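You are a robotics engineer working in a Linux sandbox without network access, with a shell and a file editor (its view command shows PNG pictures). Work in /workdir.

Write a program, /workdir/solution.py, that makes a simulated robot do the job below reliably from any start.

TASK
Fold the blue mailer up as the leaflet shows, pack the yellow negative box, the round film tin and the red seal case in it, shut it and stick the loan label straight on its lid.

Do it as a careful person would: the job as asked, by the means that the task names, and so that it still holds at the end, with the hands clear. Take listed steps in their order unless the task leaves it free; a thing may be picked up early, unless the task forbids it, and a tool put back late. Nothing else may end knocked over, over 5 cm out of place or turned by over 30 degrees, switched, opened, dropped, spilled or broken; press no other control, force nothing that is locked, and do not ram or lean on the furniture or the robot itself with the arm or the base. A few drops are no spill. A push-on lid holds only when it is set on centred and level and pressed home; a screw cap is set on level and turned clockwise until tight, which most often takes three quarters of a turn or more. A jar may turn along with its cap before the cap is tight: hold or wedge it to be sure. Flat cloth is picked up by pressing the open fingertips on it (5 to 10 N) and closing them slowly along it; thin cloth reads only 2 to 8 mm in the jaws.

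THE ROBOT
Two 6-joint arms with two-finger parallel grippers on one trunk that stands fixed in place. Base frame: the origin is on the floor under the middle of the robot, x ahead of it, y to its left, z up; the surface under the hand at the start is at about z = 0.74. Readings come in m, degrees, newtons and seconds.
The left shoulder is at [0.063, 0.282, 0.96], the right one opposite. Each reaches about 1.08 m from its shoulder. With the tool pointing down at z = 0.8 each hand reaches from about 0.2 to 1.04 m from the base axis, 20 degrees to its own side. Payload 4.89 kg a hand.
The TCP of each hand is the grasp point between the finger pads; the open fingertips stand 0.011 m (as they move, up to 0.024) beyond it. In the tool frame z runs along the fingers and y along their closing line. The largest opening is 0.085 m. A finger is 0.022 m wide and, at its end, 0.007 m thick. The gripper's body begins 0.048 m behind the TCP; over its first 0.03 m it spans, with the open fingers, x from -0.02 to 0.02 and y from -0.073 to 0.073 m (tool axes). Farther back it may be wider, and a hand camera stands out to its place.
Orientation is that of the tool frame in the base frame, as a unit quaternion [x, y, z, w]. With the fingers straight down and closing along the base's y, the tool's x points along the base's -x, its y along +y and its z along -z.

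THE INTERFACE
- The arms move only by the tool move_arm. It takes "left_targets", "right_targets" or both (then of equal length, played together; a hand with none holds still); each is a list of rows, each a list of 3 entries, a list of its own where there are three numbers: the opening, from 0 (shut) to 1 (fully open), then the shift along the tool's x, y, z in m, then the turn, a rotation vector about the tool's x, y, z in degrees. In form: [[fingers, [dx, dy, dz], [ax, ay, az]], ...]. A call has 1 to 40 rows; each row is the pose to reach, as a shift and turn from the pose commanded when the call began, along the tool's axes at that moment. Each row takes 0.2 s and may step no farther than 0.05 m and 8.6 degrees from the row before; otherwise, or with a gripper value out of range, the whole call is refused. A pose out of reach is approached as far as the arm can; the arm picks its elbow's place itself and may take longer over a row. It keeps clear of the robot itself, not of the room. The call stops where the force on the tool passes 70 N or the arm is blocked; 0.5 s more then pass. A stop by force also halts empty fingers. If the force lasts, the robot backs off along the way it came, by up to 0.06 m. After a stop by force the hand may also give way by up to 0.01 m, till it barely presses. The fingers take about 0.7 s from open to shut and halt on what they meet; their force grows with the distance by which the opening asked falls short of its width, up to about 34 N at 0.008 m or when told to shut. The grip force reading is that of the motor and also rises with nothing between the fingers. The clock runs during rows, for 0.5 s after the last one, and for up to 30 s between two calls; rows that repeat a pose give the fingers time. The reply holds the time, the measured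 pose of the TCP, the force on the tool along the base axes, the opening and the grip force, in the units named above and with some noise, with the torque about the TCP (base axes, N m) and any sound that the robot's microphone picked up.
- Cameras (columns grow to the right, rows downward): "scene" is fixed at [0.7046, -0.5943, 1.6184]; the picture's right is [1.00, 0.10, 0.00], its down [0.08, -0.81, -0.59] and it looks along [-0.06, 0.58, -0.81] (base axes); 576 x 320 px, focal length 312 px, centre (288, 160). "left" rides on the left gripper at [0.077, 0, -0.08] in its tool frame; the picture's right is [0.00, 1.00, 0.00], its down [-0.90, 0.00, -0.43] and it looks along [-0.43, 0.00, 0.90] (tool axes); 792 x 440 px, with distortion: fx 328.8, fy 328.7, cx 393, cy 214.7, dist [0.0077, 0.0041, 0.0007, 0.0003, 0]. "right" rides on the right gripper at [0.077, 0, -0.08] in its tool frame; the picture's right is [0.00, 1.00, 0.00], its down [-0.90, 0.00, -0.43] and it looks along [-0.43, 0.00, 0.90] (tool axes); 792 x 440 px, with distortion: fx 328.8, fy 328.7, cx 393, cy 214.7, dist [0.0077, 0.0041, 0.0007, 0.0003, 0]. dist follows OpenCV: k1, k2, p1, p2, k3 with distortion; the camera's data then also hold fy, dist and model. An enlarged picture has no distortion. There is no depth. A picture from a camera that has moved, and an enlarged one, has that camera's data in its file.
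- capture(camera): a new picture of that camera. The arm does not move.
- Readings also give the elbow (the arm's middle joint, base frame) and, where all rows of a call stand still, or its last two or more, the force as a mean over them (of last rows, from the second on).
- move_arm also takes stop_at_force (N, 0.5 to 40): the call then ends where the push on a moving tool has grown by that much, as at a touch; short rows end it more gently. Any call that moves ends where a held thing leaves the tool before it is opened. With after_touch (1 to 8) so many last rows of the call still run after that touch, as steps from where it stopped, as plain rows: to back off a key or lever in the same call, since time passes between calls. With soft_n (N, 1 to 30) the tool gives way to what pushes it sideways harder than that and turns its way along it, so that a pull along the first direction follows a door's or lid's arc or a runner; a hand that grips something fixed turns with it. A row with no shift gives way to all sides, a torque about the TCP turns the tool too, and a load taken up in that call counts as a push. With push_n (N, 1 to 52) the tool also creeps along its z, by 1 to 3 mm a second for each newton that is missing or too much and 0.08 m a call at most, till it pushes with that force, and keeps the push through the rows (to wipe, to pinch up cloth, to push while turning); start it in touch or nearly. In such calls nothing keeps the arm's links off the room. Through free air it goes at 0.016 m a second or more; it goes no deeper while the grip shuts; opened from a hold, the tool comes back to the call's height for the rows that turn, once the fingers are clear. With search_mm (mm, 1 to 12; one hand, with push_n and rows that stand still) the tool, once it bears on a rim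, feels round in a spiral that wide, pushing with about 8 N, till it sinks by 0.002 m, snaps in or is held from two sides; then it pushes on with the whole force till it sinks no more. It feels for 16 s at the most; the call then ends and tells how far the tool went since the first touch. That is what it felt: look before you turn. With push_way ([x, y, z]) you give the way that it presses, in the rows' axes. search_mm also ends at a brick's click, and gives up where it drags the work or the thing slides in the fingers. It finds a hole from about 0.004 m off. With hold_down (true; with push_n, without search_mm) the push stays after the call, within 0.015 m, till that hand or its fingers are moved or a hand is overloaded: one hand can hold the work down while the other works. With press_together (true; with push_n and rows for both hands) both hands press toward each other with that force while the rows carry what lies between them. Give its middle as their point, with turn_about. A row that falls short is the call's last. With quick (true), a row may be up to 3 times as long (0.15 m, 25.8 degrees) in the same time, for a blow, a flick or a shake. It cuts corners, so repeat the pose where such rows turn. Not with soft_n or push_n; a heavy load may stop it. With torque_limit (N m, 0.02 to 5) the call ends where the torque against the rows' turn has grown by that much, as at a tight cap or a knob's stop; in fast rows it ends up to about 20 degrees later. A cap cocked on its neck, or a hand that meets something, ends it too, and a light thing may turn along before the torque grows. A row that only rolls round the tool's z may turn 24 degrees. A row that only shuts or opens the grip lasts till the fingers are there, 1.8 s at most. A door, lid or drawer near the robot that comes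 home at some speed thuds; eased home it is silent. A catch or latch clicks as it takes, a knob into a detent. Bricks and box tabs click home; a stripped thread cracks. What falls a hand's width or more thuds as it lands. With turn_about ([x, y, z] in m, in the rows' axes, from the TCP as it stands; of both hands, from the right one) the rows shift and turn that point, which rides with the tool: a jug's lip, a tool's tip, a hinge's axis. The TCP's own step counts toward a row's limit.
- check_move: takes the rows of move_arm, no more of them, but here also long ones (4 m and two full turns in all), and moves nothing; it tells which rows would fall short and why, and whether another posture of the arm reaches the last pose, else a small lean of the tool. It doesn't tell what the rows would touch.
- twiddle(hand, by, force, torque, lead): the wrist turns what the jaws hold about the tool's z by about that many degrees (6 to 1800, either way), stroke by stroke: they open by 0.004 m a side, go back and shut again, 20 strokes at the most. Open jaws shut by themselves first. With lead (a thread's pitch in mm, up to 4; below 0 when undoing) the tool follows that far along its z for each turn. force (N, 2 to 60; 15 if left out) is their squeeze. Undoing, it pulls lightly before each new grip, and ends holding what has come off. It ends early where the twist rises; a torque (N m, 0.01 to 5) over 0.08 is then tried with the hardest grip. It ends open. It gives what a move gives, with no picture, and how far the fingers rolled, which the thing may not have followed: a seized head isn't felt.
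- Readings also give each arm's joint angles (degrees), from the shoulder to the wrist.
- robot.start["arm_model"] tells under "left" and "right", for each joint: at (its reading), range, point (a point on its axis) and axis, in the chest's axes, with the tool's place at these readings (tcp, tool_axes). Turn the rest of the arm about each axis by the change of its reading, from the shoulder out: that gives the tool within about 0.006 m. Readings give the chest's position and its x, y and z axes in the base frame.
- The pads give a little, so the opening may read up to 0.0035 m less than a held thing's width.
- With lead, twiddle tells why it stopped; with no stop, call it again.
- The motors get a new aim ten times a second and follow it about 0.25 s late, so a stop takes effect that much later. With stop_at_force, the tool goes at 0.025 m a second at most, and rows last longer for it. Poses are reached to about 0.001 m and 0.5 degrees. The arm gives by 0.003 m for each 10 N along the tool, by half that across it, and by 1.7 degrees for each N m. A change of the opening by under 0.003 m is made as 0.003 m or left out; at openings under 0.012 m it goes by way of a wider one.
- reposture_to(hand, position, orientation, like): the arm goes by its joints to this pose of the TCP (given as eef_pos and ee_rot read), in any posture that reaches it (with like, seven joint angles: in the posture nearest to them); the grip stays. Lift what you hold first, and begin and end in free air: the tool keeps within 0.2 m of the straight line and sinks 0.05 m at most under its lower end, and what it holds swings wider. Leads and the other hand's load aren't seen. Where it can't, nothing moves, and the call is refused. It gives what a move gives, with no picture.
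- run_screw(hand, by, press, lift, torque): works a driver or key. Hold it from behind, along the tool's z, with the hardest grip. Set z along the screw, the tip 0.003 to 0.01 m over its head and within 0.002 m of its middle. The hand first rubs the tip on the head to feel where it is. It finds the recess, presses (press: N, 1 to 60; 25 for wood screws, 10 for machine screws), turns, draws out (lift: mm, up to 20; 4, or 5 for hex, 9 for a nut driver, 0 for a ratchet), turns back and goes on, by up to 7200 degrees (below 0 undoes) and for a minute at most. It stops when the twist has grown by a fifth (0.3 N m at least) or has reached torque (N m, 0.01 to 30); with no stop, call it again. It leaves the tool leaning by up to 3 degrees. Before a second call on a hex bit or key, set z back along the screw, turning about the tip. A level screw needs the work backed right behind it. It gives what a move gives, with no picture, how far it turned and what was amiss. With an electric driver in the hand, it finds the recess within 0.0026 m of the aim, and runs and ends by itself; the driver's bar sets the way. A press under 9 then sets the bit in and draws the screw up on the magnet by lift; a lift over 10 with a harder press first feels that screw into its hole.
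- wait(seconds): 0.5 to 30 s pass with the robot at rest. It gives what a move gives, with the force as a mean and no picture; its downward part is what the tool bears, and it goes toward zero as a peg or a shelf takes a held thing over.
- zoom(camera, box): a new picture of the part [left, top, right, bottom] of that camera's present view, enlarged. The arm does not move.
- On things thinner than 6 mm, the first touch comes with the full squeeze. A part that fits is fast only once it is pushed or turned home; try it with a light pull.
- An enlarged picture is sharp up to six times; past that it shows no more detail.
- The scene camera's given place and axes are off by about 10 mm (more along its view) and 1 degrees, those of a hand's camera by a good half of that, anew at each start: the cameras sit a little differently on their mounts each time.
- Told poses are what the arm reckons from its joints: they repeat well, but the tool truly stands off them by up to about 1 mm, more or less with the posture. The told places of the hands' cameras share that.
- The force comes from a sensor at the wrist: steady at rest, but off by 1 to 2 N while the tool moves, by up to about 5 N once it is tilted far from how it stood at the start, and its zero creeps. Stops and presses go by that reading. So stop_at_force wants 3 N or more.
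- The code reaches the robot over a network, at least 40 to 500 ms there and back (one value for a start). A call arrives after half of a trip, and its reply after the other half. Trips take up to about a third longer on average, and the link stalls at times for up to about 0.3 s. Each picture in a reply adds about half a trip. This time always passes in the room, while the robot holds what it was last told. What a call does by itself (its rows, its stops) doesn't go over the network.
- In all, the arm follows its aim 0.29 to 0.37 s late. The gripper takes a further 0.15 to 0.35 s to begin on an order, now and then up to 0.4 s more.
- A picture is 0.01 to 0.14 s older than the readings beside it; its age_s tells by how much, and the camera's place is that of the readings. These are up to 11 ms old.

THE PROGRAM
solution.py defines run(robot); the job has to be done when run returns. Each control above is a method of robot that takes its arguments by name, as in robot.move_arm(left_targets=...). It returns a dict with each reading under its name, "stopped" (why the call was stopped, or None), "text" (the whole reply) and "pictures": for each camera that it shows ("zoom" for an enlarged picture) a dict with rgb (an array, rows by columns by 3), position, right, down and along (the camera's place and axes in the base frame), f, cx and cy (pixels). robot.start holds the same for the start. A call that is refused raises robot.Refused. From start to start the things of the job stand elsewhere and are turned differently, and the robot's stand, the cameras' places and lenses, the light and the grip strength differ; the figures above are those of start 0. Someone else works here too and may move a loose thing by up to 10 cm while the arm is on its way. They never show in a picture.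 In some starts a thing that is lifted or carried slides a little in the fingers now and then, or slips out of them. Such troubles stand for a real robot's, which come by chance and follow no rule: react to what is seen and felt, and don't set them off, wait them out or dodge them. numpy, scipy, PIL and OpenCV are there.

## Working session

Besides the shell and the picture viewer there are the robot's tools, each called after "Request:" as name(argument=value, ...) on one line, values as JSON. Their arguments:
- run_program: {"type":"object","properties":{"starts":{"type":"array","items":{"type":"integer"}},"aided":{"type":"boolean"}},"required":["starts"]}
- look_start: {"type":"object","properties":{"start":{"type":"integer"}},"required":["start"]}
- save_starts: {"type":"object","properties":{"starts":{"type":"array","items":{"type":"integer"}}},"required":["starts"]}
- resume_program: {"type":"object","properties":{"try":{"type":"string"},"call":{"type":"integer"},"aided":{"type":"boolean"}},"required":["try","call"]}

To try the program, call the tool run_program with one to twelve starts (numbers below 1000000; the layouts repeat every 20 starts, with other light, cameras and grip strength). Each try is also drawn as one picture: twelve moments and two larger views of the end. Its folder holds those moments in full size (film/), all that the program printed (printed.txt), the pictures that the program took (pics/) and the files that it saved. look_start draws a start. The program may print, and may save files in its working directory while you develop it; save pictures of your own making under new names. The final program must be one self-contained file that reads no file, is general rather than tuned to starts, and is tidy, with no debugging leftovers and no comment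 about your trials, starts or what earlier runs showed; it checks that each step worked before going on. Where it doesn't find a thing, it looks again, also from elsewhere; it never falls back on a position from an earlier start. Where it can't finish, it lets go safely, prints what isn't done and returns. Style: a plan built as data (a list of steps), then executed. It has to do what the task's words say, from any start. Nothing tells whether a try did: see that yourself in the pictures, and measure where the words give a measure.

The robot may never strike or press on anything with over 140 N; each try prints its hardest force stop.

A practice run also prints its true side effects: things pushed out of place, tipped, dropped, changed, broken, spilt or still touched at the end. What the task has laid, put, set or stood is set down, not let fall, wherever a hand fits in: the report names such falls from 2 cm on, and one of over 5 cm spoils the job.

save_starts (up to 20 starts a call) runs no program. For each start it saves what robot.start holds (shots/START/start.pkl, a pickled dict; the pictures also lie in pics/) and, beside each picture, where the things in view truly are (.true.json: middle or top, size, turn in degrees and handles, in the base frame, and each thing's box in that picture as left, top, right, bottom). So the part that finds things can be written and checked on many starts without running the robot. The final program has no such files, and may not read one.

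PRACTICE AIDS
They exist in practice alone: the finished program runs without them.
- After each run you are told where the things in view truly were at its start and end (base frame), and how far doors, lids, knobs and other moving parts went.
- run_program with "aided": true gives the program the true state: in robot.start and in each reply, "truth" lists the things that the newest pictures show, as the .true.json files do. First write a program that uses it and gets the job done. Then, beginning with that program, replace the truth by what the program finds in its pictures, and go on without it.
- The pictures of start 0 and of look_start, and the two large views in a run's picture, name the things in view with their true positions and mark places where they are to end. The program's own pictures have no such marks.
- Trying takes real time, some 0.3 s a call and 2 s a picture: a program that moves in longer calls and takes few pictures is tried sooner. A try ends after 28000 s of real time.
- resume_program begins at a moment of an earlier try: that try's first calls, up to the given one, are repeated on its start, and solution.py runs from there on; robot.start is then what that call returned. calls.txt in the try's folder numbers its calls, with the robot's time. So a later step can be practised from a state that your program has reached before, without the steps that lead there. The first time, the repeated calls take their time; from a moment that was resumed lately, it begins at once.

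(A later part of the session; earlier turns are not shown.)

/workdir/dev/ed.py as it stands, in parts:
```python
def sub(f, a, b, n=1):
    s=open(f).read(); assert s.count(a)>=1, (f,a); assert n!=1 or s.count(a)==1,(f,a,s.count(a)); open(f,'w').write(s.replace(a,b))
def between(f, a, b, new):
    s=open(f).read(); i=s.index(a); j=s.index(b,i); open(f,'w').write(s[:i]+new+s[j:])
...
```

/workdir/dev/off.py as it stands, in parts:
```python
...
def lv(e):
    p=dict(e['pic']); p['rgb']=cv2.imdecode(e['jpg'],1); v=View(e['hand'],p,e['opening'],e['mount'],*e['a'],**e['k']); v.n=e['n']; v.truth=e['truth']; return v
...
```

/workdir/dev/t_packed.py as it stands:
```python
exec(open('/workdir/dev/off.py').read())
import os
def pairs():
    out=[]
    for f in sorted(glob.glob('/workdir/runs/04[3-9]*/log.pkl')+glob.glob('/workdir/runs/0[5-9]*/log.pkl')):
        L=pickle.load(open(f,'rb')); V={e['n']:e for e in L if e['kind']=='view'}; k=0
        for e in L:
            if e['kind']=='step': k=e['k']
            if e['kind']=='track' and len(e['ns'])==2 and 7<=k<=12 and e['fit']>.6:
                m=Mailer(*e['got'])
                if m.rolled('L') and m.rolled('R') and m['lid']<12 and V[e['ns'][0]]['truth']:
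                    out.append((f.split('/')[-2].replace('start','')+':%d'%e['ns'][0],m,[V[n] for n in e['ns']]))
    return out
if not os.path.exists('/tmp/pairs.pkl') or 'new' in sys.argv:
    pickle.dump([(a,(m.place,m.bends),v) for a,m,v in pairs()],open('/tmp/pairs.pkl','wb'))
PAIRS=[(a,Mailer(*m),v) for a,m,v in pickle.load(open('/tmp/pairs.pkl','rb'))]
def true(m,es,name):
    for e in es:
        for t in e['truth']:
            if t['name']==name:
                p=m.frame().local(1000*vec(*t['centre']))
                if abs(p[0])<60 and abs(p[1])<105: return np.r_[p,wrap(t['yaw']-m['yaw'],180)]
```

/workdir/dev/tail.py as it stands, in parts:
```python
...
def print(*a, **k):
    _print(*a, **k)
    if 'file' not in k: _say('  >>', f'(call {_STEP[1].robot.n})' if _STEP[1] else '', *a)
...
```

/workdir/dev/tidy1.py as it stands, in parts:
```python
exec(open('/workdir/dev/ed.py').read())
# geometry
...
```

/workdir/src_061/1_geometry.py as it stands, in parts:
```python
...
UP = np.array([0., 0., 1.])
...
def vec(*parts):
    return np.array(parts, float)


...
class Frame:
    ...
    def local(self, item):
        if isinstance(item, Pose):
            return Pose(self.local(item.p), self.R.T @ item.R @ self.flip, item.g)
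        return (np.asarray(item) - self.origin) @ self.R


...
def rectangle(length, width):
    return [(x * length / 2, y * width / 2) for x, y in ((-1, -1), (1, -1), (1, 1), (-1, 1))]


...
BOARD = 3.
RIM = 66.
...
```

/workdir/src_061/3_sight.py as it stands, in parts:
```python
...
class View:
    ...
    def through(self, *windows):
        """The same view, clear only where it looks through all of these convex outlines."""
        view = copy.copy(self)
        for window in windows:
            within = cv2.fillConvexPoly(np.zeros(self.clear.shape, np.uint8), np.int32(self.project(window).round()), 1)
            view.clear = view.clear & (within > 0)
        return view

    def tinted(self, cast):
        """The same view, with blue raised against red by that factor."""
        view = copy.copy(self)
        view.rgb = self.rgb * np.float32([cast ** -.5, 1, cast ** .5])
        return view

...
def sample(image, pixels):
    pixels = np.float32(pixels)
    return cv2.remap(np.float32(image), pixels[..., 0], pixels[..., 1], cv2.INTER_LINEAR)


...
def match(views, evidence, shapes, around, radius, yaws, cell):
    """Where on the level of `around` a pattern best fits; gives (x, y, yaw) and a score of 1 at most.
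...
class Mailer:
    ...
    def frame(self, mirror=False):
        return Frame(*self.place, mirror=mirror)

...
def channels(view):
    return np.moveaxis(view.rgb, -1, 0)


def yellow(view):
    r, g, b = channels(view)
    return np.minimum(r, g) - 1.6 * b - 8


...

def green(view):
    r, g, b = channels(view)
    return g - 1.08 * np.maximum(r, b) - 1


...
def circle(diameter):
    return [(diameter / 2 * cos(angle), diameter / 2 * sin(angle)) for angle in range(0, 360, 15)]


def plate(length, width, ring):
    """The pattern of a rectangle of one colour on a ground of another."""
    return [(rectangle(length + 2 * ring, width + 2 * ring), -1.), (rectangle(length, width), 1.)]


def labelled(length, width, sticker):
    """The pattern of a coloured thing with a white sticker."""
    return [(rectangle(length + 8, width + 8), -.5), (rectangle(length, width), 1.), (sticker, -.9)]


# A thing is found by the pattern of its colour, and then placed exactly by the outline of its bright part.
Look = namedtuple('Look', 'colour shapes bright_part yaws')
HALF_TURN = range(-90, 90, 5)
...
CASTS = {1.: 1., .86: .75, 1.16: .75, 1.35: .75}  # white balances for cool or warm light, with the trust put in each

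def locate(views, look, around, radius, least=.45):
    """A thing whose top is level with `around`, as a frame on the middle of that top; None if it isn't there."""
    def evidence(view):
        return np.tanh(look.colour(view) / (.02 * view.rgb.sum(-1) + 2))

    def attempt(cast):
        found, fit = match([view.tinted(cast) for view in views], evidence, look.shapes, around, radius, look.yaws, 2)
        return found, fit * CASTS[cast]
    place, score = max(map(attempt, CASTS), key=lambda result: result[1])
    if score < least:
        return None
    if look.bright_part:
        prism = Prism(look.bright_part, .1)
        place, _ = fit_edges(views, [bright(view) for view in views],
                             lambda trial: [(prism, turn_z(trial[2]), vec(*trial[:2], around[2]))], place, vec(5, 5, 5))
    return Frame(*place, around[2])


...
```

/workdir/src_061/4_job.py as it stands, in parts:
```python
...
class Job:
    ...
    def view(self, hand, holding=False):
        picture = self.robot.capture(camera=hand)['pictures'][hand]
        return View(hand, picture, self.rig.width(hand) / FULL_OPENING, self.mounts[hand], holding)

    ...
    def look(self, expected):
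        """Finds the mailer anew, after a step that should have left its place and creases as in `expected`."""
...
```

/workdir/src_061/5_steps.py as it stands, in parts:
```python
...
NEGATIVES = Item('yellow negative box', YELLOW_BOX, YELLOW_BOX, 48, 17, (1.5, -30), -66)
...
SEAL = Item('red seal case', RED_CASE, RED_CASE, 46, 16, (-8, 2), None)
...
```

```bash
cd /workdir; sed -n 215,590p src/5_steps.py; cat src/6_plan.py
```

```text
    def astride(g, z):
        return tip_at((15, -111 + FULL_OPENING / 2 * max(g, .14), z), ROLLING, g)
    work.hold(ON_FLOOR)
    stand_side(work)
    work.release()
    for g, z in ((.55, 44), (.45, 36), (.35, 31), (.25, 28)):
        work.go(astride(g, z), step=5, settle=2)
    rig.clicked = False
    work.go(astride(.04, 27), settle=5)
    width, firm = rig.width(work.hand), max(rig.grip(work.hand), 10)
    for again, squeeze in enumerate((20, 45, 13)):
        if again or firm > 24:
            rig.fingers(work.hand, .45)
            rig.fingers(work.hand, max(0., width - (width - 3.4) * squeeze / firm) / FULL_OPENING)
        if rig.width(work.hand) < 12.5:
            for depth, settle in ((-3, 3), (-8, 5), (-11, 5))[:2 + (again + job.tries > 0)]:
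                if not rig.clicked:
                    work.go(astride(rig.aim[work.hand].g, depth), step=3, settle=settle)
            rig.go({work.hand: rig.measured(work.hand)})
        if rig.clicked:
            job.finished.add(side + 'tabs')
            break
    rig.fingers(work.hand, 1.)
    work.glide([shifted(astride(.04, 27), 90 * UP, 1.), BESIDE._replace(g=1.)], step=25)


# ----------------------------------------------------------------------------------------------------------- packing

# `spot` is where a thing is set down; from there it is slid along to `end`, where the hand has no room.
Item = namedtuple('Item', 'name look packed_look width height spot end')
NEGATIVES = Item('yellow negative box', YELLOW_BOX, YELLOW_BOX, 48, 17, (1.5, -30), -66)
FILM = Item('round film tin', TIN, PACKED_TIN, 56, 17, (23, 30), 63)
SEAL = Item('red seal case', RED_CASE, RED_CASE, 46, 16, (-8, 2), None)
GRIP = lean(180, 20)
CARRY = 88
SQUEEZE = 3.6  # the fingers' full force would crush the carton
HAND_ROOM = 34  # how far from the mailer's middle the hand fits in


def packed(job, item):
    """Where the thing lies in the mailer, as (x, y, yaw) in the mailer's frame, or None."""
    frame, top = job.mailer.frame(), BOARD + item.height
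    views = [view.through(*(frame(np.c_[rectangle(118, 202), [z] * 4]) for z in (top, RIM))) for view in job.views]
    found = locate(views, item.packed_look, frame(top * UP), 90, least=.5)
    return found and vec(*frame.local(found.origin)[:2], 0 if item.look is TIN else wrap(found.yaw - frame.yaw, 180))


def gripping(item, x, y, z):
    """The pose in which the fingers hold the thing as it rests at that point."""
    return against((x, y, z + 2.5), GRIP, g=item.width / FULL_OPENING)


def holds(rig, item):
    return -.62 * SQUEEZE < rig.width('left') - item.width < 4


def find(job, item):
    """The frame on the thing's top, and its look there. After a slip it may lie in the mailer or beside it."""
    lying, frame = packed(job, item), job.mailer.frame()
    if lying is not None:
        top = frame(vec(*lying[:2], BOARD + item.height))
        return Frame(*top[:2], frame.yaw + lying[2], top[2]), item.packed_look

    def outside(views, around, radius):
        found = locate(views, item.look, around, radius)
        return found if found and (abs(frame.local(found.origin)[:2]) > (70, 115)).any() else None
    job.thing = job.search('left', outside, TABLE + 5 + item.height, job.tray)
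    if job.tries:
        make_room(job, [PACK_ROOM])
    return job.thing, item.look


def pick(job, item):
    """Takes the thing across its width and lifts it; gives the pose to which it was lifted."""
    rig, wide = job.rig, (item.width + 16) / FULL_OPENING
    found, look = find(job, item)
    bearing = job.tray.yaw - 60 * (job.tries // 2) if look is TIN else found.yaw
    for _ in range(3):
        place = Frame(*found.origin[:2], wrap(bearing + 50, 180) - 50, found.origin[2] - item.height)
        grip = place(gripping(item, 0, 0, 0))._replace(g=wide)
        rig.glide({'left': shifted(grip, CARRY * UP)})
        before, radius = found, 130 if look is item.look else 20
        found = locate([job.view('left', holding=True)], look, before.origin, radius)
        if not found:
            raise Hitch(f'the {item.name} is out of sight')
        if np.linalg.norm(found.origin - before.origin) < 6:
            break
        bearing = bearing if item.look is TIN else found.yaw
    rig.go({'left': shifted(grip, 28 * UP)}, step=20)
    level = rig.feel('left', -46 * UP, step=3).p[2] - place(against((0, 0, 0), GRIP, g=wide)).p[2]
    if level > 8:
        raise Hitch(f'something is in the way beside the {item.name}')
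    rig.go({'left': shifted(grip, level * UP)}, settle=1)
    rig.fingers('left', (item.width - SQUEEZE) / FULL_OPENING)
    if not holds(rig, item):
        raise Hitch(f'the {item.name} is not gripped right')
    job.thing = None
    rig.rise('left', CARRY, step=15, carrying=True)
    return rig.aim['left']


def set_down(rig, item, drop):
    """Lowers what the left hand holds till it rests, about `drop` further down; gives how much sooner it did."""
    start = rig.aim['left'].p[2]
    rig.go({'left': shifted(rig.aim['left'], -min(15, drop) * UP)}, step=10, carrying=True)
    return rig.feel('left', -(drop - 5) * UP, step=4, force=4.5, carrying=True).p[2] - (start - drop)


def let_go(rig, item):
    rig.go({'left': shifted(rig.aim['left'], .5 * UP, (item.width + 7) / FULL_OPENING)}, settle=3)
    rig.rise('left', CARRY, step=15)


def draw_in(job, item, x, y):
    """Draws a thing that has slipped into an end of the mailer toward the middle, under the shut fingers."""
    work = Work(job, 'L' if y > 0 else 'R')
    top = against((min(x, 8), -min(abs(y), 72), BOARD + item.height), lean(180, 12, 270))
    work.hold(ON_RIM, 25, (-30, 60, 80))
    work.glide([shifted(top, vec(-45, 0, 130)), shifted(top, 30 * UP)], step=25)
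    top = shifted(work.feel(-40 * UP), -2 * UP)
    end = shifted(top, vec(0, abs(y) - 15, 0))
    work.go([top, end], step=6, settle=1, limit=15)
    work.glide([shifted(end, vec(-25, 0, 80)), shifted(end, vec(-45, -100, 140))], step=25)
    work.release()


def pack(item, job):
    rig, lying = job.rig, packed(job, item)
    if lying is not None and abs(lying[1]) > HAND_ROOM:
        return draw_in(job, item, *lying[:2])
    lifted, frame = pick(job, item), job.mailer.frame()
    over = frame(gripping(item, *item.spot, BOARD + CARRY))._replace(g=lifted.g)
    aside = shifted(over, frame.R @ vec(-20, 250 - item.spot[1], 0))
    try:
        rig.glide({'left': [aside, over]}, carrying=True)
        job.mailer, _ = track([job.view('right')], job.mailer, {})
        if np.linalg.norm(job.mailer.frame().origin - frame.origin) > 10:
            raise Hitch('the mailer has been moved')
        if set_down(rig, item, CARRY) > 12 + 10 * (job.tries > 1):
            raise Hitch(f'the {item.name} does not reach the floor')
    except Hitch:
        if holds(rig, item):
            rig.go({'left': [over, aside, lifted]}, step=20)
            set_down(rig, item, CARRY)
            let_go(rig, item)
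        raise
    let_go(rig, item)
    job.finished.add(item.name)
    rig.glide({'left': shifted(aside, 60 * UP)})


def slide(item, job):
    """Pushes the thing to its end of the mailer with the shut fingers."""
    work = Work(job, 'L')
    x, y, _ = packed(job, item)
    way = np.sign(item.end)

    def behind(middle, z):
        return against((x + 3 * (item.look is not TIN), way * (item.width / 2 + 10) - middle, z), GRIP)
    start, end = y - 6 * way, item.end
    work.glide([tip_at((-20, -200, 160), GRIP), behind(start, 100)])
    work.go(behind(start, 30), step=20)
    work.go(behind(start, 7), step=5, limit=8)
    work.go([behind(end, 7), behind(end, 7), behind(end - 5 * way, 7)], step=6)
    work.glide([behind(end - 5 * way, 100), tip_at((-20, -200, 160), GRIP)], step=25)


# ---------------------------------------------------------------------------------------------------------- shutting

def fold_wing(side, job):
    """The lid's own crease is the weaker one, so the helper holds the lid by its flap and bears down on it."""
    work = Work(job, side)
    bends = {name: work.bend(name) for name in ('back', 'lid', 'flap')}
    R = lean(180, np.clip(sum(bends.values()) - 90, 0, 35), 90) @ turn_y(-20)
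    pinch = tip_at(spot('flap', (276, 35, BOARD / 2), bends)[0], R)

    def off(distance):
        return shifted(pinch, -distance * R[:, 2], .6)

    def wing(angle, toward):
        return pushing('Rwing', 195, -139, lean(toward, 30), {**bends, 'Rwing': angle})
    work.glide(tip_at((0, -235, 200), DOWN), [shifted(off(80), vec(0, 80, 0)), off(70)])
    job.confirm(work.hand)
    work.glide(helper=off(0), step=20)
    work.go(helper=pinch, settle=4)
    if work.rig.width(work.helper) < 1.5:
        raise Hitch('the flap is not between the fingers')
    work.rig.bear(work.helper, 20)
    work.glide([shifted(wing(-25, 300), vec(0, -50, 0)), wing(-25, 300)], step=25)
    work.go([wing(*stage) for stage in (
        (0, 300), (15, 300), (30, 300), (45, 295), (60, 285), (75, 270), (90, 250), (105, 230), (120, 215), (135, 205),
        (150, 195), (165, 190), (178, 190))], step=10, settle=1, limit=20)
    work.dwell(2 * job.tries)
    work.glide([wing(150, 195), wing(120, 215), wing(90, 250), wing(65, 270), tip_at((0, -235, 200), DOWN)], step=20)
    work.go(helper=pinch)
    work.go(helper=off(0), settle=3)
    work.glide(helper=[off(70), shifted(off(80), vec(0, 100, 0))], step=25)


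def fold_flap(job):
    """Presses down on the flap's edge till its crease gives, and then on its face."""
    work = Work(job, nearer_side(job))
    back, lid, flap = (work.bend(name) for name in ('back', 'lid', 'flap'))

    def edge(angle):
        point, _ = spot('flap', (300, 30, BOARD / 2), {'back': back, 'lid': lid, 'flap': angle})
        return against(point + 1.5 * UP, DOWN)
    work.hold(ON_RIM, 30, (-30, 60, 80))
    work.glide([shifted(edge(flap), offset) for offset in (vec(-40, -100, 40), 20 * UP, 5 * UP)], step=25)
    sweep = [edge(angle) for angle in np.linspace(flap, 80, 7)[1:]] + [
        pushing('flap', 244 + reach, 30, lean(200, by), {'back': back, 'lid': lid + more, 'flap': angle})
        for more, angle, reach, by in (
            (0, 92, 45, 5), (7, 102, 35, 10), (17, 110, 30, 15), (32, 114, 28, 20), (42, 116, 28, 24))]
    work.go(sweep, step=7, settle=1, limit=20)
    work.dwell(2 + 3 * job.tries)
    work.go(sweep[-2:3:-1], step=15)
    work.glide([shifted(sweep[4], 50 * UP), shifted(sweep[4], vec(-40, -120, 60))], step=25)
    work.release()


def shut_lid(job):
    """With one finger on the flap and one on the lid, steers the flap in behind the front wall and presses it home."""
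    work = Work(job, nearer_side(job))
    start = work.bend('lid')

    def steering(lid, flap, reach, opening=37):
        bends = {'back': 89, 'lid': lid, 'flap': flap}
        point, (fold, normal) = spot('flap', (244 + reach, 0, 0), bends)[0], spot('lid', (244, 0, 0), bends)
        by = max(-10, lid - 91 + math.degrees(math.asin(min(1, (fold - point) @ normal / opening))))
        return pad_at(point, lean(180, by, 270), opening / FULL_OPENING, vec(-1, 0, 0))

    def pressing(lid, by, opening):
        point, _ = spot('lid', (212, 0, 0), {'back': 89, 'lid': lid})
        return pad_at(point, lean(180, by, 270), opening / FULL_OPENING, vec(1, 0, 0))
    work.hold(ON_RIM, 25, (-30, 60, 80))
    if start < 65:
        first = steering(start, work.bend('flap') - 4, 32)
        work.glide([shifted(first, vec(0, -100, 50)), shifted(first, 20 * UP), first], step=25)
        work.go([steering(max(lid, start), *rest) for lid, *rest in (
            (0, 95, 31), (5, 108, 30), (18, 110, 30), (30, 110, 30), (45, 110, 30), (58, 112, 29), (66, 112, 28),
            (72, 112, 26))], step=8, settle=1, limit=20)
        work.go([pressing(73, 22, 45), pressing(75, 10, 55)], step=5, settle=1, limit=20)
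    else:
        work.glide(shifted(pressing(start, 0, 60), 40 * UP))
    work.go([pressing(80, 0, 60), pressing(86, -5, 60), pressing(95 + job.tries, -5, 60)], step=5, settle=2, limit=20)
    work.rig.rise(work.hand, 80)
    work.release()


# --------------------------------------------------------------------------------------------------------- labelling

LABEL_SPOT = vec(2, -18, RIM)
CORNER = vec(-28, -52, 0)
BOND = -15.3  # from here on the label sticks to its backing


def holding_label(skew, offset, by, g=0.):
    """The fingers at the label's corner, `by` off the vertical; `skew` swings the hand about the pads' normal."""
    R = lean(180, by, 270)
    return tip_at(CORNER + vec(*offset) - 11 * sin(abs(skew)) * R[:, 2], R @ turn_y(skew), g)


def peel(job):
    """Takes the label by a corner and rolls it up off its backing, which takes far less force than pulling.

    Gives `holding_label` with the skew that was used.
    """
    rig = job.rig
    job.feeder = job.search('right', locate_label, FEEDER_TOP, job.feeder)
    rig.glide({'right': looking(job.feeder.origin, 200, 250, 12)})
    label = locate_label([job.view('right')], job.feeder.origin, 30)
    if not label or np.linalg.norm(label.origin - job.feeder.origin) > 8:
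        raise Hitch('the label has been moved')
    lid = Frame(*job.mailer.frame()(LABEL_SPOT)[:2], job.mailer['yaw'], TABLE + RIM)
    stages = ((label, (-50, 0, 80), 40), (label, (-46, 0, 3), 55), (label, (10, 0, 20), 10), (label, (10, 0, 90), 55),
              (lid, (25, 28, 85), 58), (lid, (-10, 0, 10), 58), (lid, (-50, 0, 20), 55))
    skew = next((skew for skew in (0, 25, -15, 35, -25, 45)
                 if rig.reaches('right', [frame(holding_label(skew, *stage)) for frame, *stage in stages])), None)
    if skew is None:
        raise Hitch('the label is out of reach')
    holding = partial(holding_label, skew)
    rig.glide({'right': [label(holding(*stage, .35)) for stage in (((-50, 0, 80), 40), ((-44, 0, 35), 55))]})
    rig.go({'right': [label(holding((x, 0, 3), 55, .35)) for x in (-42, 0)]}, step=5, limit=8)
    pinch, *arc = (label(holding((BOND - CORNER[0] - r * cos(angle), 0, r * sin(angle)), 90 - angle))
                   for angle, r in ((35, 12.5), (60, 12.5), (80, 12.5), (80, 24)))
    rig.go({'right': pinch}, settle=5)
    rig.play({'right': arc}, step=3)
    rig.play({'right': [label(holding((10, 0, 45), 40)), label(holding((10, 0, 90), 55))]}, step=8, settle=1)
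    return holding


def label_on_lid(job, views):
    """How far the label lies off its place on the lid, as (x, y, yaw) in the mailer's frame, or None."""
    frame = job.mailer.frame()
    found = locate(views, LABEL, frame(LABEL_SPOT), 60)
    return found and vec(*(frame.local(found.origin) - LABEL_SPOT)[:2], wrap(found.yaw - frame.yaw, 180))


def line_up(job, holding):
    """Lowers the label onto its place, by sight; it slides on the lid till it is pressed. Gives the hand's frame."""
    rig = job.rig
    aside = rig.aim['right']

    def sighting():
        view = job.view('left')
        job.mailer, _ = track([view], job.mailer, {})
        return job.mailer.frame(), label_on_lid(job, [view])
    for _ in range(3):
        poses = job.mailer.frame()([looking(LABEL_SPOT, *how) for how in ((390, 90, 15), (350, 90, 25), (330, 90, 35))])
        watching = next((pose for pose in poses if rig.reaches('left', [pose])), poses[-1])
        rig.glide({'right': aside, 'left': watching}, step=20)
        frame, _ = sighting()
        carrier = Frame(*frame(LABEL_SPOT)[:2], frame.yaw, TABLE + RIM)
        rig.glide({'right': carrier(holding((25, 28, 85), 58))}, step=20)
        mailer, fit = track([job.view('left')], job.mailer, {})
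        if fit > GOOD_FIT and np.linalg.norm(mailer.place - job.mailer.place) < 8:
            break
    rig.glide({'right': [carrier(holding(offset, 58)) for offset in ((10, 12, 45), (0, 0, 26), (0, 0, 16))]}, step=6)
    worst = np.inf
    for _ in range(3):
        frame, error = sighting()
        if error is None or not 1 < np.linalg.norm(error / (7, 7, 1.5)) < .9 * worst:
            break
        worst = np.linalg.norm(error / (7, 7, 1.5))
        origin = frame(LABEL_SPOT) + turn_z(-error[2]) @ (carrier.origin - frame(LABEL_SPOT + vec(*error[:2], 0)))
        carrier = Frame(*origin[:2], carrier.yaw - error[2], TABLE + RIM)
        rig.glide({'right': [carrier(holding(z * UP, 58)) for z in (24, 24, 16)]}, step=3)
    rig.glide({'right': carrier(holding(11 * UP, 55))}, step=3)
    return carrier


def tack(job):
    """The left hand presses the label on at two points, and stays on the second."""
    rig = job.rig
    for x, y, stay in ((13, 35, False), (23, -5, True)):
        pose = job.mailer.frame()(against(LABEL_SPOT + vec(x, y, 0), lean(65, 27, 65)))
        rig.glide({'left': [shifted(pose, 35 * UP), shifted(pose, 8 * UP)]}, step=25)
        rig.feel('left', -18 * UP, force=8)
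        if stay:
            rig.bear('left', 10)
        else:
            rig.rise('left', 25)


def lay_label(job):
    """Takes the label to the lid, or back to the feeder where that fails, and slips the fingers off it."""
    rig = job.rig
    holding = peel(job)
    carrier, aside = job.feeder, rig.aim['right']
    try:
        carrier = line_up(job, holding)
        tack(job)
    finally:
        if carrier is job.feeder:
            rig.play({'right': [shifted(rig.aim['right'], 50 * UP), aside, carrier(holding(10 * UP, 55))]}, step=12)
        rig.play({'right': carrier(holding(11 * UP, 55, .14))}, settle=3)
        way_off = [carrier(holding(offset, 55, .14)) for offset in ((-8, 0, 12), (-26, 0, 14), (-50, 0, 20))]
        rig.play({'right': way_off}, step=5)
    rig.rise('left', 80)
    rig.glide({'right': carrier(holding((-50, -110, 130), 30))})


def press_label(job):
    """Dabs the label down from its middle outward; strokes would drag the mailer along."""
    work = Work(job)
    error = label_on_lid(job, job.views)
    label = Frame(*(LABEL_SPOT[:2] + error[:2]), error[2], RIM)
    spots = [(x * (-1) ** row, 13 * row) for row in (0, 1, 2, 3, 4, -1, -2, -3, -4) for x in np.linspace(35, -35, 5)]
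    middle = label(tip_at((0, 0, 0), DOWN))
    work.glide([shifted(middle, 70 * UP), shifted(middle, 8 * UP)], step=25)
    level = work.feel(-16 * UP).p[2] - middle.p[2]
    work.go([label(tip_at((*at, level + z), DOWN)) for at in spots for z in (7, 3, -1, -4, -4, 7)], step=18)
    work.rig.rise(work.hand, 80, step=25)
    job.finished.add('pressed')


# -------------------------------------------------------------------------------------------------------------- plan

def ground(side, *areas):
    """Points that fill areas beside the mailer, each given as (least x, greatest x, reach, height)."""
    return [(x, y if side == 'L' else -y, z) for low, high, reach, z in areas
            for x in np.linspace(low, high, 2 + (high - low) // 45) for y in range(reach, 130, -20)]


WALL_ROOM = Room([], 242, (500, 700))
PACK_ROOM = Room(ground('L', (-20, 130, 195, 0)), 150, (500, 700))
FRONT_ROOM = Room([], 150, (500, 700))
LABEL_ROOM = Room([], 70, (570, 700))


def bent(ease, **least):
    """Whether creases are bent that far at least; after each further try, `ease` less will do."""
    return lambda job: all(job.mailer[name] >= angle - ease * max(0, job.tries - 1) for name, angle in least.items())


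def squared(job):
    slack = 1.5 * max(0, job.tries - 1)
    return all(UPRIGHT - slack < job.mailer[name] < 90.5 + slack for name in SQUARE) and job.mailer['lid'] > -8 - slack


def locked(side, job):
    return side + 'tabs' in job.finished and job.mailer.rolled(side)


def stowed(item, job):
    """A thing that has slipped into the mailer is taken up and set down anew, unless the fingers can't get at it."""
    place = packed(job, item)
    return place is not None and (item.name in job.finished or abs(place[2]) > 20 or job.tries > 3)


def slid(item, job):
    """Where a thing can't be slid aside, there is height enough to set the next one on it."""
    place = packed(job, item)
    return place is None or job.tries > 2 or not -5 < place[1] * np.sign(item.end) < abs(item.end) - 6


def label_straight(job):
    error = label_on_lid(job, job.views)
    return error is not None and abs(error[2]) < 5 and abs(error[0]) < 13 and abs(error[1]) < 22


# A step is tried till it is done; `expected` is how it should leave the creases.
Step = namedtuple('Step', 'name do done room expected')


def ear_step(name, side):
    ears = {side + 'front ear': EAR_IN, side + 'back ear': EAR_IN}
    room = Room(ground(side, (-110, 10, 232, 60), (10, 170, 266, 45), (-110, 160, 172, 0)), 150, (500, 700))
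    return Step(f'fold the {name} ears in', partial(fold_ears, side), bent(2, **ears), room,
                {'front': 80, 'back': 75, side + 'front ear': 88, side + 'back ear': 86})


def roll_step(name, side):
    room = Room(ground(side, (-16, 16, 266, 0), (-22, 22, 308, 75)), 150, (500, 700))
    return Step(f'roll the {name} wall in', partial(roll_side, side), partial(locked, side), room,
                {'front': 88, 'back': 88, side + 'outer': 90, side + 'top': 90, side + 'inner': 90})


def pack_step(item):
    return Step(f'pack the {item.name}', partial(pack, item), partial(stowed, item), PACK_ROOM, {})


def slide_step(item):
    return Step(f'slide the {item.name} to its end', partial(slide, item), partial(slid, item), None, {})


def wing_step(name, side):
    return Step(f'fold the {name} wing in', partial(fold_wing, side), bent(2, **{side + 'wing': 83}), None,
                {side + 'wing': 90, 'lid': 0})


PLAN = [
    Step('find the mailer, the tray and the label', survey, lambda job: 'survey' in job.finished, None, {}),
    Step('fold the back wall up', fold_back, bent(4, back=82), WALL_ROOM,
         {'back': 79, 'lid': -13, 'flap': 25, 'Lback ear': -25, 'Rback ear': -25}),
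    Step('fold the front wall up', fold_front, bent(4, front=84), FRONT_ROOM,
         {'front': 85, 'Lfront ear': -30, 'Rfront ear': -30}),
    ear_step('right', 'R'),
    ear_step('left', 'L'),
    Step('stand the front and back walls upright', square_walls, squared, WALL_ROOM,
         {'front': 88, 'back': 88, 'lid': 0}),
    roll_step('left', 'L'),
    roll_step('right', 'R'),
    pack_step(NEGATIVES),
    slide_step(NEGATIVES),
    pack_step(FILM),
    slide_step(FILM),
    pack_step(SEAL),
    wing_step('right', 'R'),
    wing_step('left', 'L'),
    Step('fold the flap in', fold_flap, bent(3, flap=54), None, {'back': 90, 'lid': 0, 'flap': 63}),
    Step('shut the lid', shut_lid, bent(0, lid=86), None, {'lid': 91, 'flap': 89}),
    Step('lay the label on the lid', lay_label, lambda job: label_on_lid(job, job.views) is not None, LABEL_ROOM, {}),
    Step('press the label on', press_label, lambda job: 'pressed' in job.finished and label_straight(job), None, {}),
]
TRIES = 5


def carry_out(job, step, later):
    """Tries a step till a look shows that it is done; gives whether it is."""
    job.tries = 0
    while not step.done(job):
        if job.tries == TRIES:
            return False
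        try:
            if step.room:
                make_room(job, [step.room] + [other.room for other in later if other.room][:3])
            step.do(job)
        except (Hitch, job.robot.Refused) as hitch:
            print(f'Hitch in "{step.name}": {hitch}')
            job.retreat()
        if job.mailer:
            job.look(step.expected)
        job.tries += 1
    return True


def run(robot):
    job = Job(robot)
    for k, step in enumerate(PLAN):
        try:
            done = carry_out(job, step, PLAN[k + 1:])
        except Exception as trouble:
            print(f'Gave up: {trouble!r}')
            job.retreat()
            done = False
        if not done:
            print('Not done: ' + '; '.join(step.name for step in PLAN[k:]))
            return
    print('All done.')
```

```bash
cd /workdir; cat dev/off.py; cat dev/build.py; cat dev/t_warm4.py; ls runs | tail -30; ls runs/061_start91130 | head; cat dev/ed.py
```

```text
import sys, glob, json, pickle, time
exec(''.join(open(f).read() for f in sorted(glob.glob('/workdir/src/[1-6]_*.py'))))
np.set_printoptions(precision=1,suppress=True,linewidth=200)
def load(d): return pickle.load(open(glob.glob(f'/workdir/runs/{d}*')[0]+'/log.pkl','rb'))
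M6={'left': vec(4.3, 0.6, 0.8, 0.1, 0.6, 0.1), 'right': vec( -6.5,  -0.2, -18.1,   0.6,   0.3,   0.3)}
def pv(run,name,opening=1,holding=False,mounts=M6):
    f=glob.glob(f'/workdir/runs/{run}*/pics/{name}*.png')[0]; p=json.load(open(f[:-4]+'.json')); p['rgb']=cv2.imread(f)[...,::-1]
    hand='left' if 'left' in f else 'right'
    return View(hand,p,opening,mounts[hand],holding)
def lv(e):
    p=dict(e['pic']); p['rgb']=cv2.imdecode(e['jpg'],1); v=View(e['hand'],p,e['opening'],e['mount'],*e['a'],**e['k']); v.n=e['n']; v.truth=e['truth']; return v
def overlay(view,solids,marks=()):
    im=np.ascontiguousarray(np.uint8(view.rgb)[...,::-1])
    for prism,R,t in solids:
        px=np.int32(view.project(prism.corners[:prism.sides]@R.T+t)*8); cv2.polylines(im,[px],True,(0,255,255),1,cv2.LINE_AA,3)
    return im
def fr(f): return f and (f.origin.round(1).tolist(),round(float(f.yaw),1))
ITEMS=(NEGATIVES,FILM,SEAL)
"""build.py [final] | [stop=K] [resume=runs/NNN_startS:K]"""
import sys, glob, pickle, base64
args = dict(a.split('=') if '=' in a else (a, '') for a in sys.argv[1:])
src = ''.join(open(f).read() for f in sorted(glob.glob('/workdir/src/[1-6]_*.py')))
if 'final' not in args:
    res = None
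    if 'resume' in args:
        d, k = args['resume'].split(':')
        d = glob.glob(f'/workdir/runs/{d}*')[0]
        res = [e for e in pickle.load(open(d+'/log.pkl', 'rb')) if e['kind'] == 'step' and e['k'] == int(k)][-1]
        print('resume', d.split('/')[-1], 'call', res['n'])
    src += '\nimport pickle as _pickle, base64 as _b64\n_RESUME = _pickle.loads(_b64.b64decode(%r))\n_STOP = %s\n' % (base64.b64encode(pickle.dumps(res)), args.get('stop'))
    src += open('/workdir/dev/tail.py').read()
    if 'extra' in args:
        src += open(args['extra']).read()
open('/workdir/solution.py', 'w').write(src)
compile(src, 'solution.py', 'exec')
exec(open('/workdir/dev/t_packed.py').read())
import random, types
random.seed(2)
NEW=dict(CASTS)
P=random.sample(PAIRS,min(70,len(PAIRS))); print(len(PAIRS))
for k in (.78,1,1.2):
    res={i.name:np.zeros((2,5),int) for i in ITEMS}
    for tag,m,es in P:
        views=[lv(e).tinted(k) for e in es]
        for v in views: v.rgb=v.rgb.clip(0,255)
        job=types.SimpleNamespace(mailer=m,views=views)
        for item in ITEMS:
            t=true(m,es,item.name)
            for i,c in enumerate(({1.:1.},NEW)):
                CASTS=c; f=packed(job,item)
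                col=(0 if f is None else 1) if t is None else 3 if f is None else 2 if np.linalg.norm(f[:2]-t[:2])<10 else 4
                res[item.name][i,col]+=1
    for n,r in res.items(): print(k,n,'absent ok/false | present ok/missed/wrong: old',r[0],'new',r[1],flush=True)
059_start620315
059_start7421
059_start77709
059_start88111
059_start900005
059_start9936
060_start12342
060_start190913
060_start2468
060_start35577
060_start410284
060_start52060
060_start567895
060_start66603
060_start73326
060_start808091
060_start8147
060_start94718
061_start120071
061_start23745
061_start333334
061_start44455
061_start480129
061_start58216
061_start602203
061_start61001
061_start7052
061_start749999
061_start86422
061_start91130
calls.txt
film
film.png
pics
printed.txt
solution.py
def sub(f, a, b, n=1):
    s=open(f).read(); assert s.count(a)>=1, (f,a); assert n!=1 or s.count(a)==1,(f,a,s.count(a)); open(f,'w').write(s.replace(a,b))
def between(f, a, b, new):
    s=open(f).read(); i=s.index(a); j=s.index(b,i); open(f,'w').write(s[:i]+new+s[j:])
G,R,S,J,T,P=[f'/workdir/src/{n}.py' for n in ('1_geometry','2_rig','3_sight','4_job','5_steps','6_plan')]
```

```bash
cd /workdir; python3 dev/final_check.py 061; cat dev/final_check.py
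```

```text
import sys, glob, os, re, json
import numpy as np, cv2
run = sys.argv[1]
packed, ends = [], []
for d in sorted(glob.glob(f'runs/{run}_start*')):
    names = sorted(os.listdir(d + '/pics'))
    nums = {int(n[:3]): n for n in names if n.endswith('.png') and not n.startswith('000')}
    pairs = [k for k in sorted(nums) if 'left' in nums[k] and k + 1 in nums and 'right' in nums[k + 1]]
    def crop(k):
        im = cv2.imread(f'{d}/pics/{nums[k]}')
        return im[70:330, 266:526]
    def redness(k):
        c = crop(k + 1).astype(float)[60:200, 60:200]
        return ((c[..., 2] > 1.6 * c[..., 1]) & (c[..., 2] > 1.6 * c[..., 0]) & (c[..., 2] > 50)).sum()
    late = pairs[-9:]
    scores = [redness(k) for k in late]
    k = next((k for k, s in zip(late, scores) if s > .5 * max(scores)), late[0])
    def tag(im, t):
        im = cv2.resize(im, None, fx=1.25, fy=1.25, interpolation=cv2.INTER_CUBIC)
        cv2.putText(im, t, (4, 16), cv2.FONT_HERSHEY_SIMPLEX, .5, (0, 0, 0), 3); cv2.putText(im, t, (4, 16), cv2.FONT_HERSHEY_SIMPLEX, .5, (255, 255, 255), 1)
        return im
    s = d.split('start')[1]
    packed.append(np.hstack([tag(crop(k), f'{s} L{k}'), tag(crop(k + 1), f'{s} R{k+1}')]))
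    ends.append(tag(crop(pairs[-1] + 1), s))
def grid(ims, n):
    ims = ims + [0 * ims[0]] * (-len(ims) % n)
    return np.vstack([np.hstack(ims[i:i + n]) for i in range(0, len(ims), n)])
cv2.imwrite(f'/tmp/packed_{run}_a.png', grid(packed[:6], 2))
cv2.imwrite(f'/tmp/packed_{run}_b.png', grid(packed[6:], 2))
cv2.imwrite(f'/tmp/ends_{run}.png', grid(ends, 4))
```

View /tmp/ends_061.png

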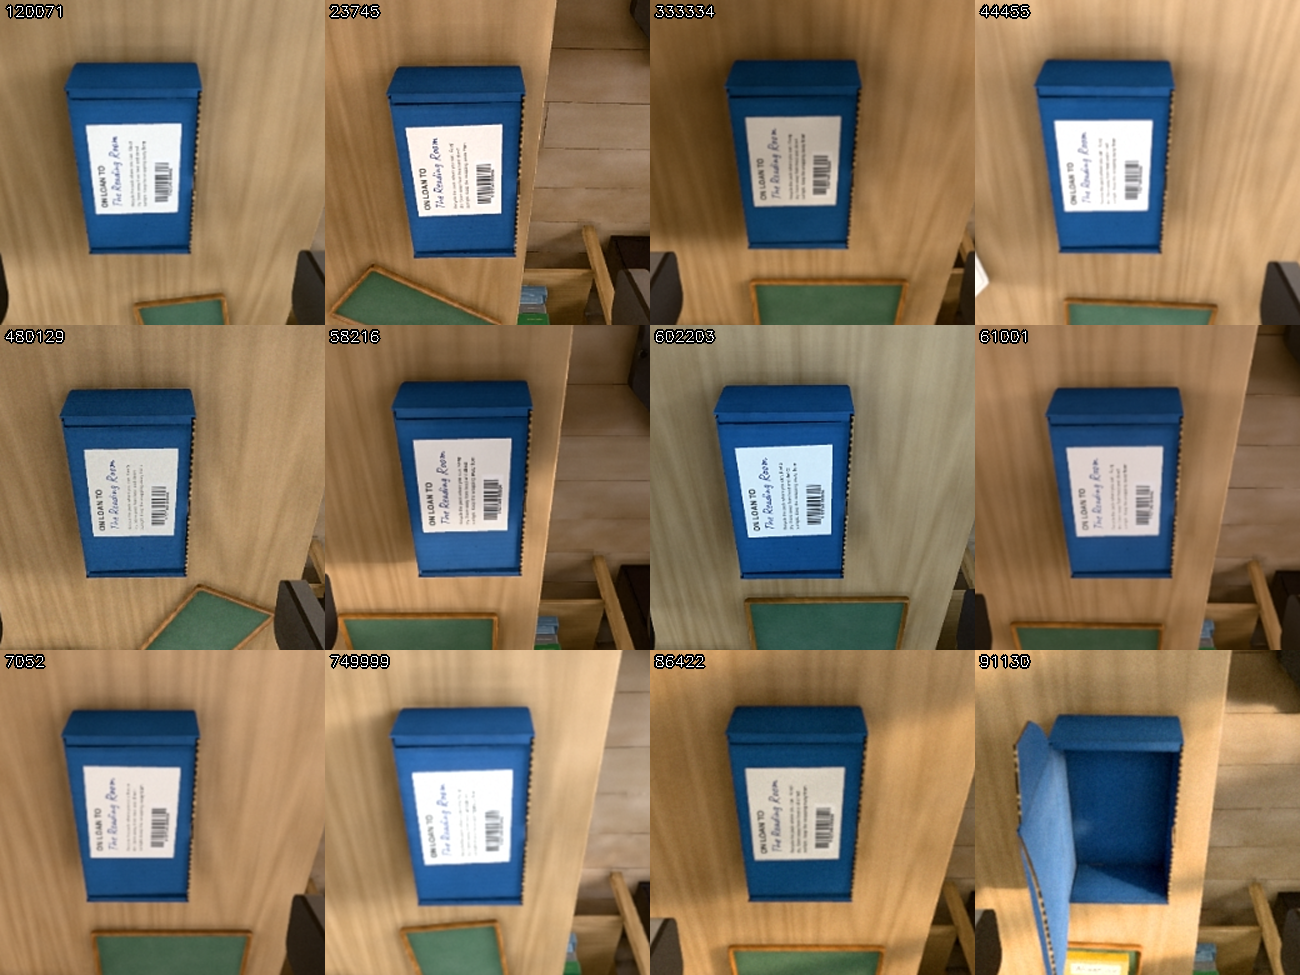

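```bash
cd /workdir; cat dev/t_packed.py; nproc; cat > /tmp/e.py <<'EOF'
exec(open('/workdir/dev/ed.py').read())
between(S,'def yellow(view):','def green(view):','''def or_white(view, colour):
    """Above 0 where `colour` is, below 0 for white, and 0 for the rest, which may be a table that glares."""
    top = view.rgb.max(-1)
    white = np.minimum(np.minimum(view.rgb.min(-1) - .66 * top, .3 * (top - 70)), -colour)
    return colour.clip(0) - white.clip(0)


def yellow(view):
    r, g, b = channels(view)
    return or_white(view, np.minimum(r, g) - 1.3 * b - 8)


def red(view):
    r, g, b = channels(view)
    return or_white(view, np.minimum(r - 1.3 * np.maximum(g, b) - 5, .7 * r + 1.3 * b - 2 * g))


''')
between(S,'def labelled(','# A thing is found by','''def labelled(length, width, sticker):
    """The pattern of a coloured thing with a white sticker."""
    return [(rectangle(length, width), 1.), (sticker, -1.)]


''')
between(S,"Look = namedtuple(","FEEDER_TOP",'''Look = namedtuple('Look', 'colour shapes least bright_part yaws')
HALF_TURN = range(-90, 90, 5)
YELLOW_BOX = Look(yellow, labelled(105, 48, rectangle(80, 30)), .6, rectangle(80, 29.5), HALF_TURN)
RED_CASE = Look(red, labelled(70, 46, rectangle(54, 28)), .55, rectangle(54, 28.5), HALF_TURN)
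TIN = Look(silver, [(circle(74), -1.), (circle(56), 1.)], .45, circle(56), [0])
PACKED_TIN = Look(pale, [(circle(72), -.4), (circle(56), 1.)], .5, None, [0])
FELT = Look(green, plate(130, 228, 15) + [(rectangle(90, 228), .15)], .45, None, HALF_TURN)
LABEL = Look(paper, plate(92, 114, 16), .45, rectangle(92, 114), HALF_TURN)
''')
sub(S,'def locate(views, look, around, radius, least=.45):','def locate(views, look, around, radius):')
sub(S,'if score < least:','if score < look.least:')
sub(T,'frame(top * UP), 90, least=.5)','frame(top * UP), 90)')
EOF
python3 /tmp/e.py; diff -r src src_061 | head -100
```

```text
exec(open('/workdir/dev/off.py').read())
import os
def pairs():
    out=[]
    for f in sorted(glob.glob('/workdir/runs/04[3-9]*/log.pkl')+glob.glob('/workdir/runs/0[5-9]*/log.pkl')):
        L=pickle.load(open(f,'rb')); V={e['n']:e for e in L if e['kind']=='view'}; k=0
        for e in L:
            if e['kind']=='step': k=e['k']
            if e['kind']=='track' and len(e['ns'])==2 and 7<=k<=12 and e['fit']>.6:
                m=Mailer(*e['got'])
                if m.rolled('L') and m.rolled('R') and m['lid']<12 and V[e['ns'][0]]['truth']:
                    out.append((f.split('/')[-2].replace('start','')+':%d'%e['ns'][0],m,[V[n] for n in e['ns']]))
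    return out
if not os.path.exists('/tmp/pairs.pkl') or 'new' in sys.argv:
    pickle.dump([(a,(m.place,m.bends),v) for a,m,v in pairs()],open('/tmp/pairs.pkl','wb'))
PAIRS=[(a,Mailer(*m),v) for a,m,v in pickle.load(open('/tmp/pairs.pkl','rb'))]
def true(m,es,name):
    for e in es:
        for t in e['truth']:
            if t['name']==name:
                p=m.frame().local(1000*vec(*t['centre']))
                if abs(p[0])<60 and abs(p[1])<105: return np.r_[p,wrap(t['yaw']-m['yaw'],180)]
2
diff -r src/3_sight.py src_061/3_sight.py
297,303d296
< def or_white(view, colour):
<     """Above 0 where `colour` is, below 0 for white, and 0 for the rest, which may be a table that glares."""
<     top = view.rgb.max(-1)
<     white = np.minimum(np.minimum(view.rgb.min(-1) - .66 * top, .3 * (top - 70)), -colour)
<     return colour.clip(0) - white.clip(0)
< 
< 
306c299
<     return or_white(view, np.minimum(r, g) - 1.3 * b - 8)
---
>     return np.minimum(r, g) - 1.6 * b - 8
311c304
<     return or_white(view, np.minimum(r - 1.3 * np.maximum(g, b) - 5, .7 * r + 1.3 * b - 2 * g))
---
>     return r - 1.5 * np.maximum(g, b) - 5
350c343
<     return [(rectangle(length, width), 1.), (sticker, -1.)]
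---
>     return [(rectangle(length + 8, width + 8), -.5), (rectangle(length, width), 1.), (sticker, -.9)]
354c347
< Look = namedtuple('Look', 'colour shapes least bright_part yaws')
---
> Look = namedtuple('Look', 'colour shapes bright_part yaws')
356,361c349,354
< YELLOW_BOX = Look(yellow, labelled(105, 48, rectangle(80, 30)), .6, rectangle(80, 29.5), HALF_TURN)
< RED_CASE = Look(red, labelled(70, 46, rectangle(54, 28)), .55, rectangle(54, 28.5), HALF_TURN)
< TIN = Look(silver, [(circle(74), -1.), (circle(56), 1.)], .45, circle(56), [0])
< PACKED_TIN = Look(pale, [(circle(72), -.4), (circle(56), 1.)], .5, None, [0])
< FELT = Look(green, plate(130, 228, 15) + [(rectangle(90, 228), .15)], .45, None, HALF_TURN)
< LABEL = Look(paper, plate(92, 114, 16), .45, rectangle(92, 114), HALF_TURN)
---
> YELLOW_BOX = Look(yellow, labelled(105, 48, rectangle(80, 30)), rectangle(80, 29.5), HALF_TURN)
> RED_CASE = Look(red, labelled(70, 46, rectangle(54, 28)), rectangle(54, 28.5), HALF_TURN)
> TIN = Look(silver, [(circle(74), -1.), (circle(56), 1.)], circle(56), [0])
> PACKED_TIN = Look(pale, [(circle(72), -.4), (circle(56), 1.)], None, [0])
> FELT = Look(green, plate(130, 228, 15) + [(rectangle(90, 228), .15)], None, HALF_TURN)
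> LABEL = Look(paper, plate(92, 114, 16), rectangle(92, 114), HALF_TURN)
366c359
< def locate(views, look, around, radius):
---
> def locate(views, look, around, radius, least=.45):
375c368
<     if score < look.least:
---
>     if score < least:
diff -r src/5_steps.py src_061/5_steps.py
258c258
<     found = locate(views, item.packed_look, frame(top * UP), 90)
---
>     found = locate(views, item.packed_look, frame(top * UP), 90, least=.5)
```

```bash
cd /workdir; cat > dev/t_packed2.py <<'EOF'
exec(open('/workdir/dev/t_packed.py').read())
import random, types
cv2.setNumThreads(1)
def oyellow(view):
    r, g, b = channels(view); return np.minimum(r, g) - 1.6 * b - 8
def ored(view):
    r, g, b = channels(view); return r - 1.5 * np.maximum(g, b) - 5
def olab(l,w,s): return [(rectangle(l + 8, w + 8), -.5), (rectangle(l, w), 1.), (s, -.9)]
OLD={NEGATIVES.name:Look(oyellow,olab(105,48,rectangle(80,30)),.5,None,HALF_TURN),SEAL.name:Look(ored,olab(70,46,rectangle(54,28)),.5,None,HALF_TURN)}
def scored(views,look,around,radius):
    ev=lambda view: np.tanh(look.colour(view) / (.02 * view.rgb.sum(-1) + 2))
    def attempt(cast):
        found, fit = match([view.tinted(cast) for view in views], ev, look.shapes, around, radius, look.yaws, 2)
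        return found, fit * CASTS[cast]
    return max(map(attempt, CASTS), key=lambda result: result[1])
def pk(m,views,item,look):
    frame, top = m.frame(), BOARD + item.height
    views = [view.through(*(frame(np.c_[rectangle(118, 202), [z] * 4]) for z in (top, RIM))) for view in views]
    p,s=scored(views,look,frame(top*UP),90)
    return (None if p is None else frame.local(vec(*p[:2],0))[:2]),s
if __name__=='__main__':
    item={'y':NEGATIVES,'r':SEAL}[sys.argv[1]]
    random.seed(1); print(len(PAIRS))
    present=[p for p in PAIRS if true(p[1],p[2],item.name) is not None]; absent=[p for p in PAIRS if true(p[1],p[2],item.name) is None]
    for tag_,P in (('present',random.sample(present,min(110,len(present)))),('absent',random.sample(absent,40))):
        out=[]
        for tag,m,es in P:
            views=[lv(e) for e in es]; t=true(m,es,item.name); row=[]
            for look in (OLD[item.name],item.look):
                p,s=pk(m,views,item,look)
                row+=[s,np.linalg.norm(p-t[:2]) if t is not None and p is not None else -1]
            out.append(row)
        out=np.array(out)
        print(tag_,len(P),'old',np.percentile(out[:,0],[0,2,10,50,90,100]).round(2).tolist(),'new',np.percentile(out[:,2],[0,2,10,50,90,100]).round(2).tolist(),'err',out[:,1].max().round(1),out[:,3].max().round(1))
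        if tag_=='present': print([(P[k][0],out[k].round(2).tolist()) for k in np.argsort(out[:,2])[:6]],flush=True)
EOF
time python3 -c "
import sys; sys.argv=['x','new']; exec(open('/workdir/dev/t_packed.py').read()); print(len(PAIRS))"
(OMP_NUM_THREADS=1 python3 dev/t_packed2.py y > /tmp/y.txt 2>&1 & OMP_NUM_THREADS=1 python3 dev/t_packed2.py r > /tmp/r.txt 2>&1; wait); cat /tmp/y.txt /tmp/r.txt
```

```text
22
22
Traceback (most recent call last):
  File "/workdir/dev/t_packed2.py", line 25, in <module>
    for tag_,P in (('present',random.sample(present,min(110,len(present)))),('absent',random.sample(absent,40))):
                                                                                      ~~~~~~~~~~~~~^^^^^^^^^^^
ValueError: Sample larger than population or is negative
22
Traceback (most recent call last):
  File "/workdir/dev/t_packed2.py", line 25, in <module>
    for tag_,P in (('present',random.sample(present,min(110,len(present)))),('absent',random.sample(absent,40))):
                                                                                      ~~~~~~~~~~~~~^^^^^^^^^^^
ValueError: Sample larger than population or is negative
real	0m1.910s
user	0m0.990s
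sys	0m0.971s
```

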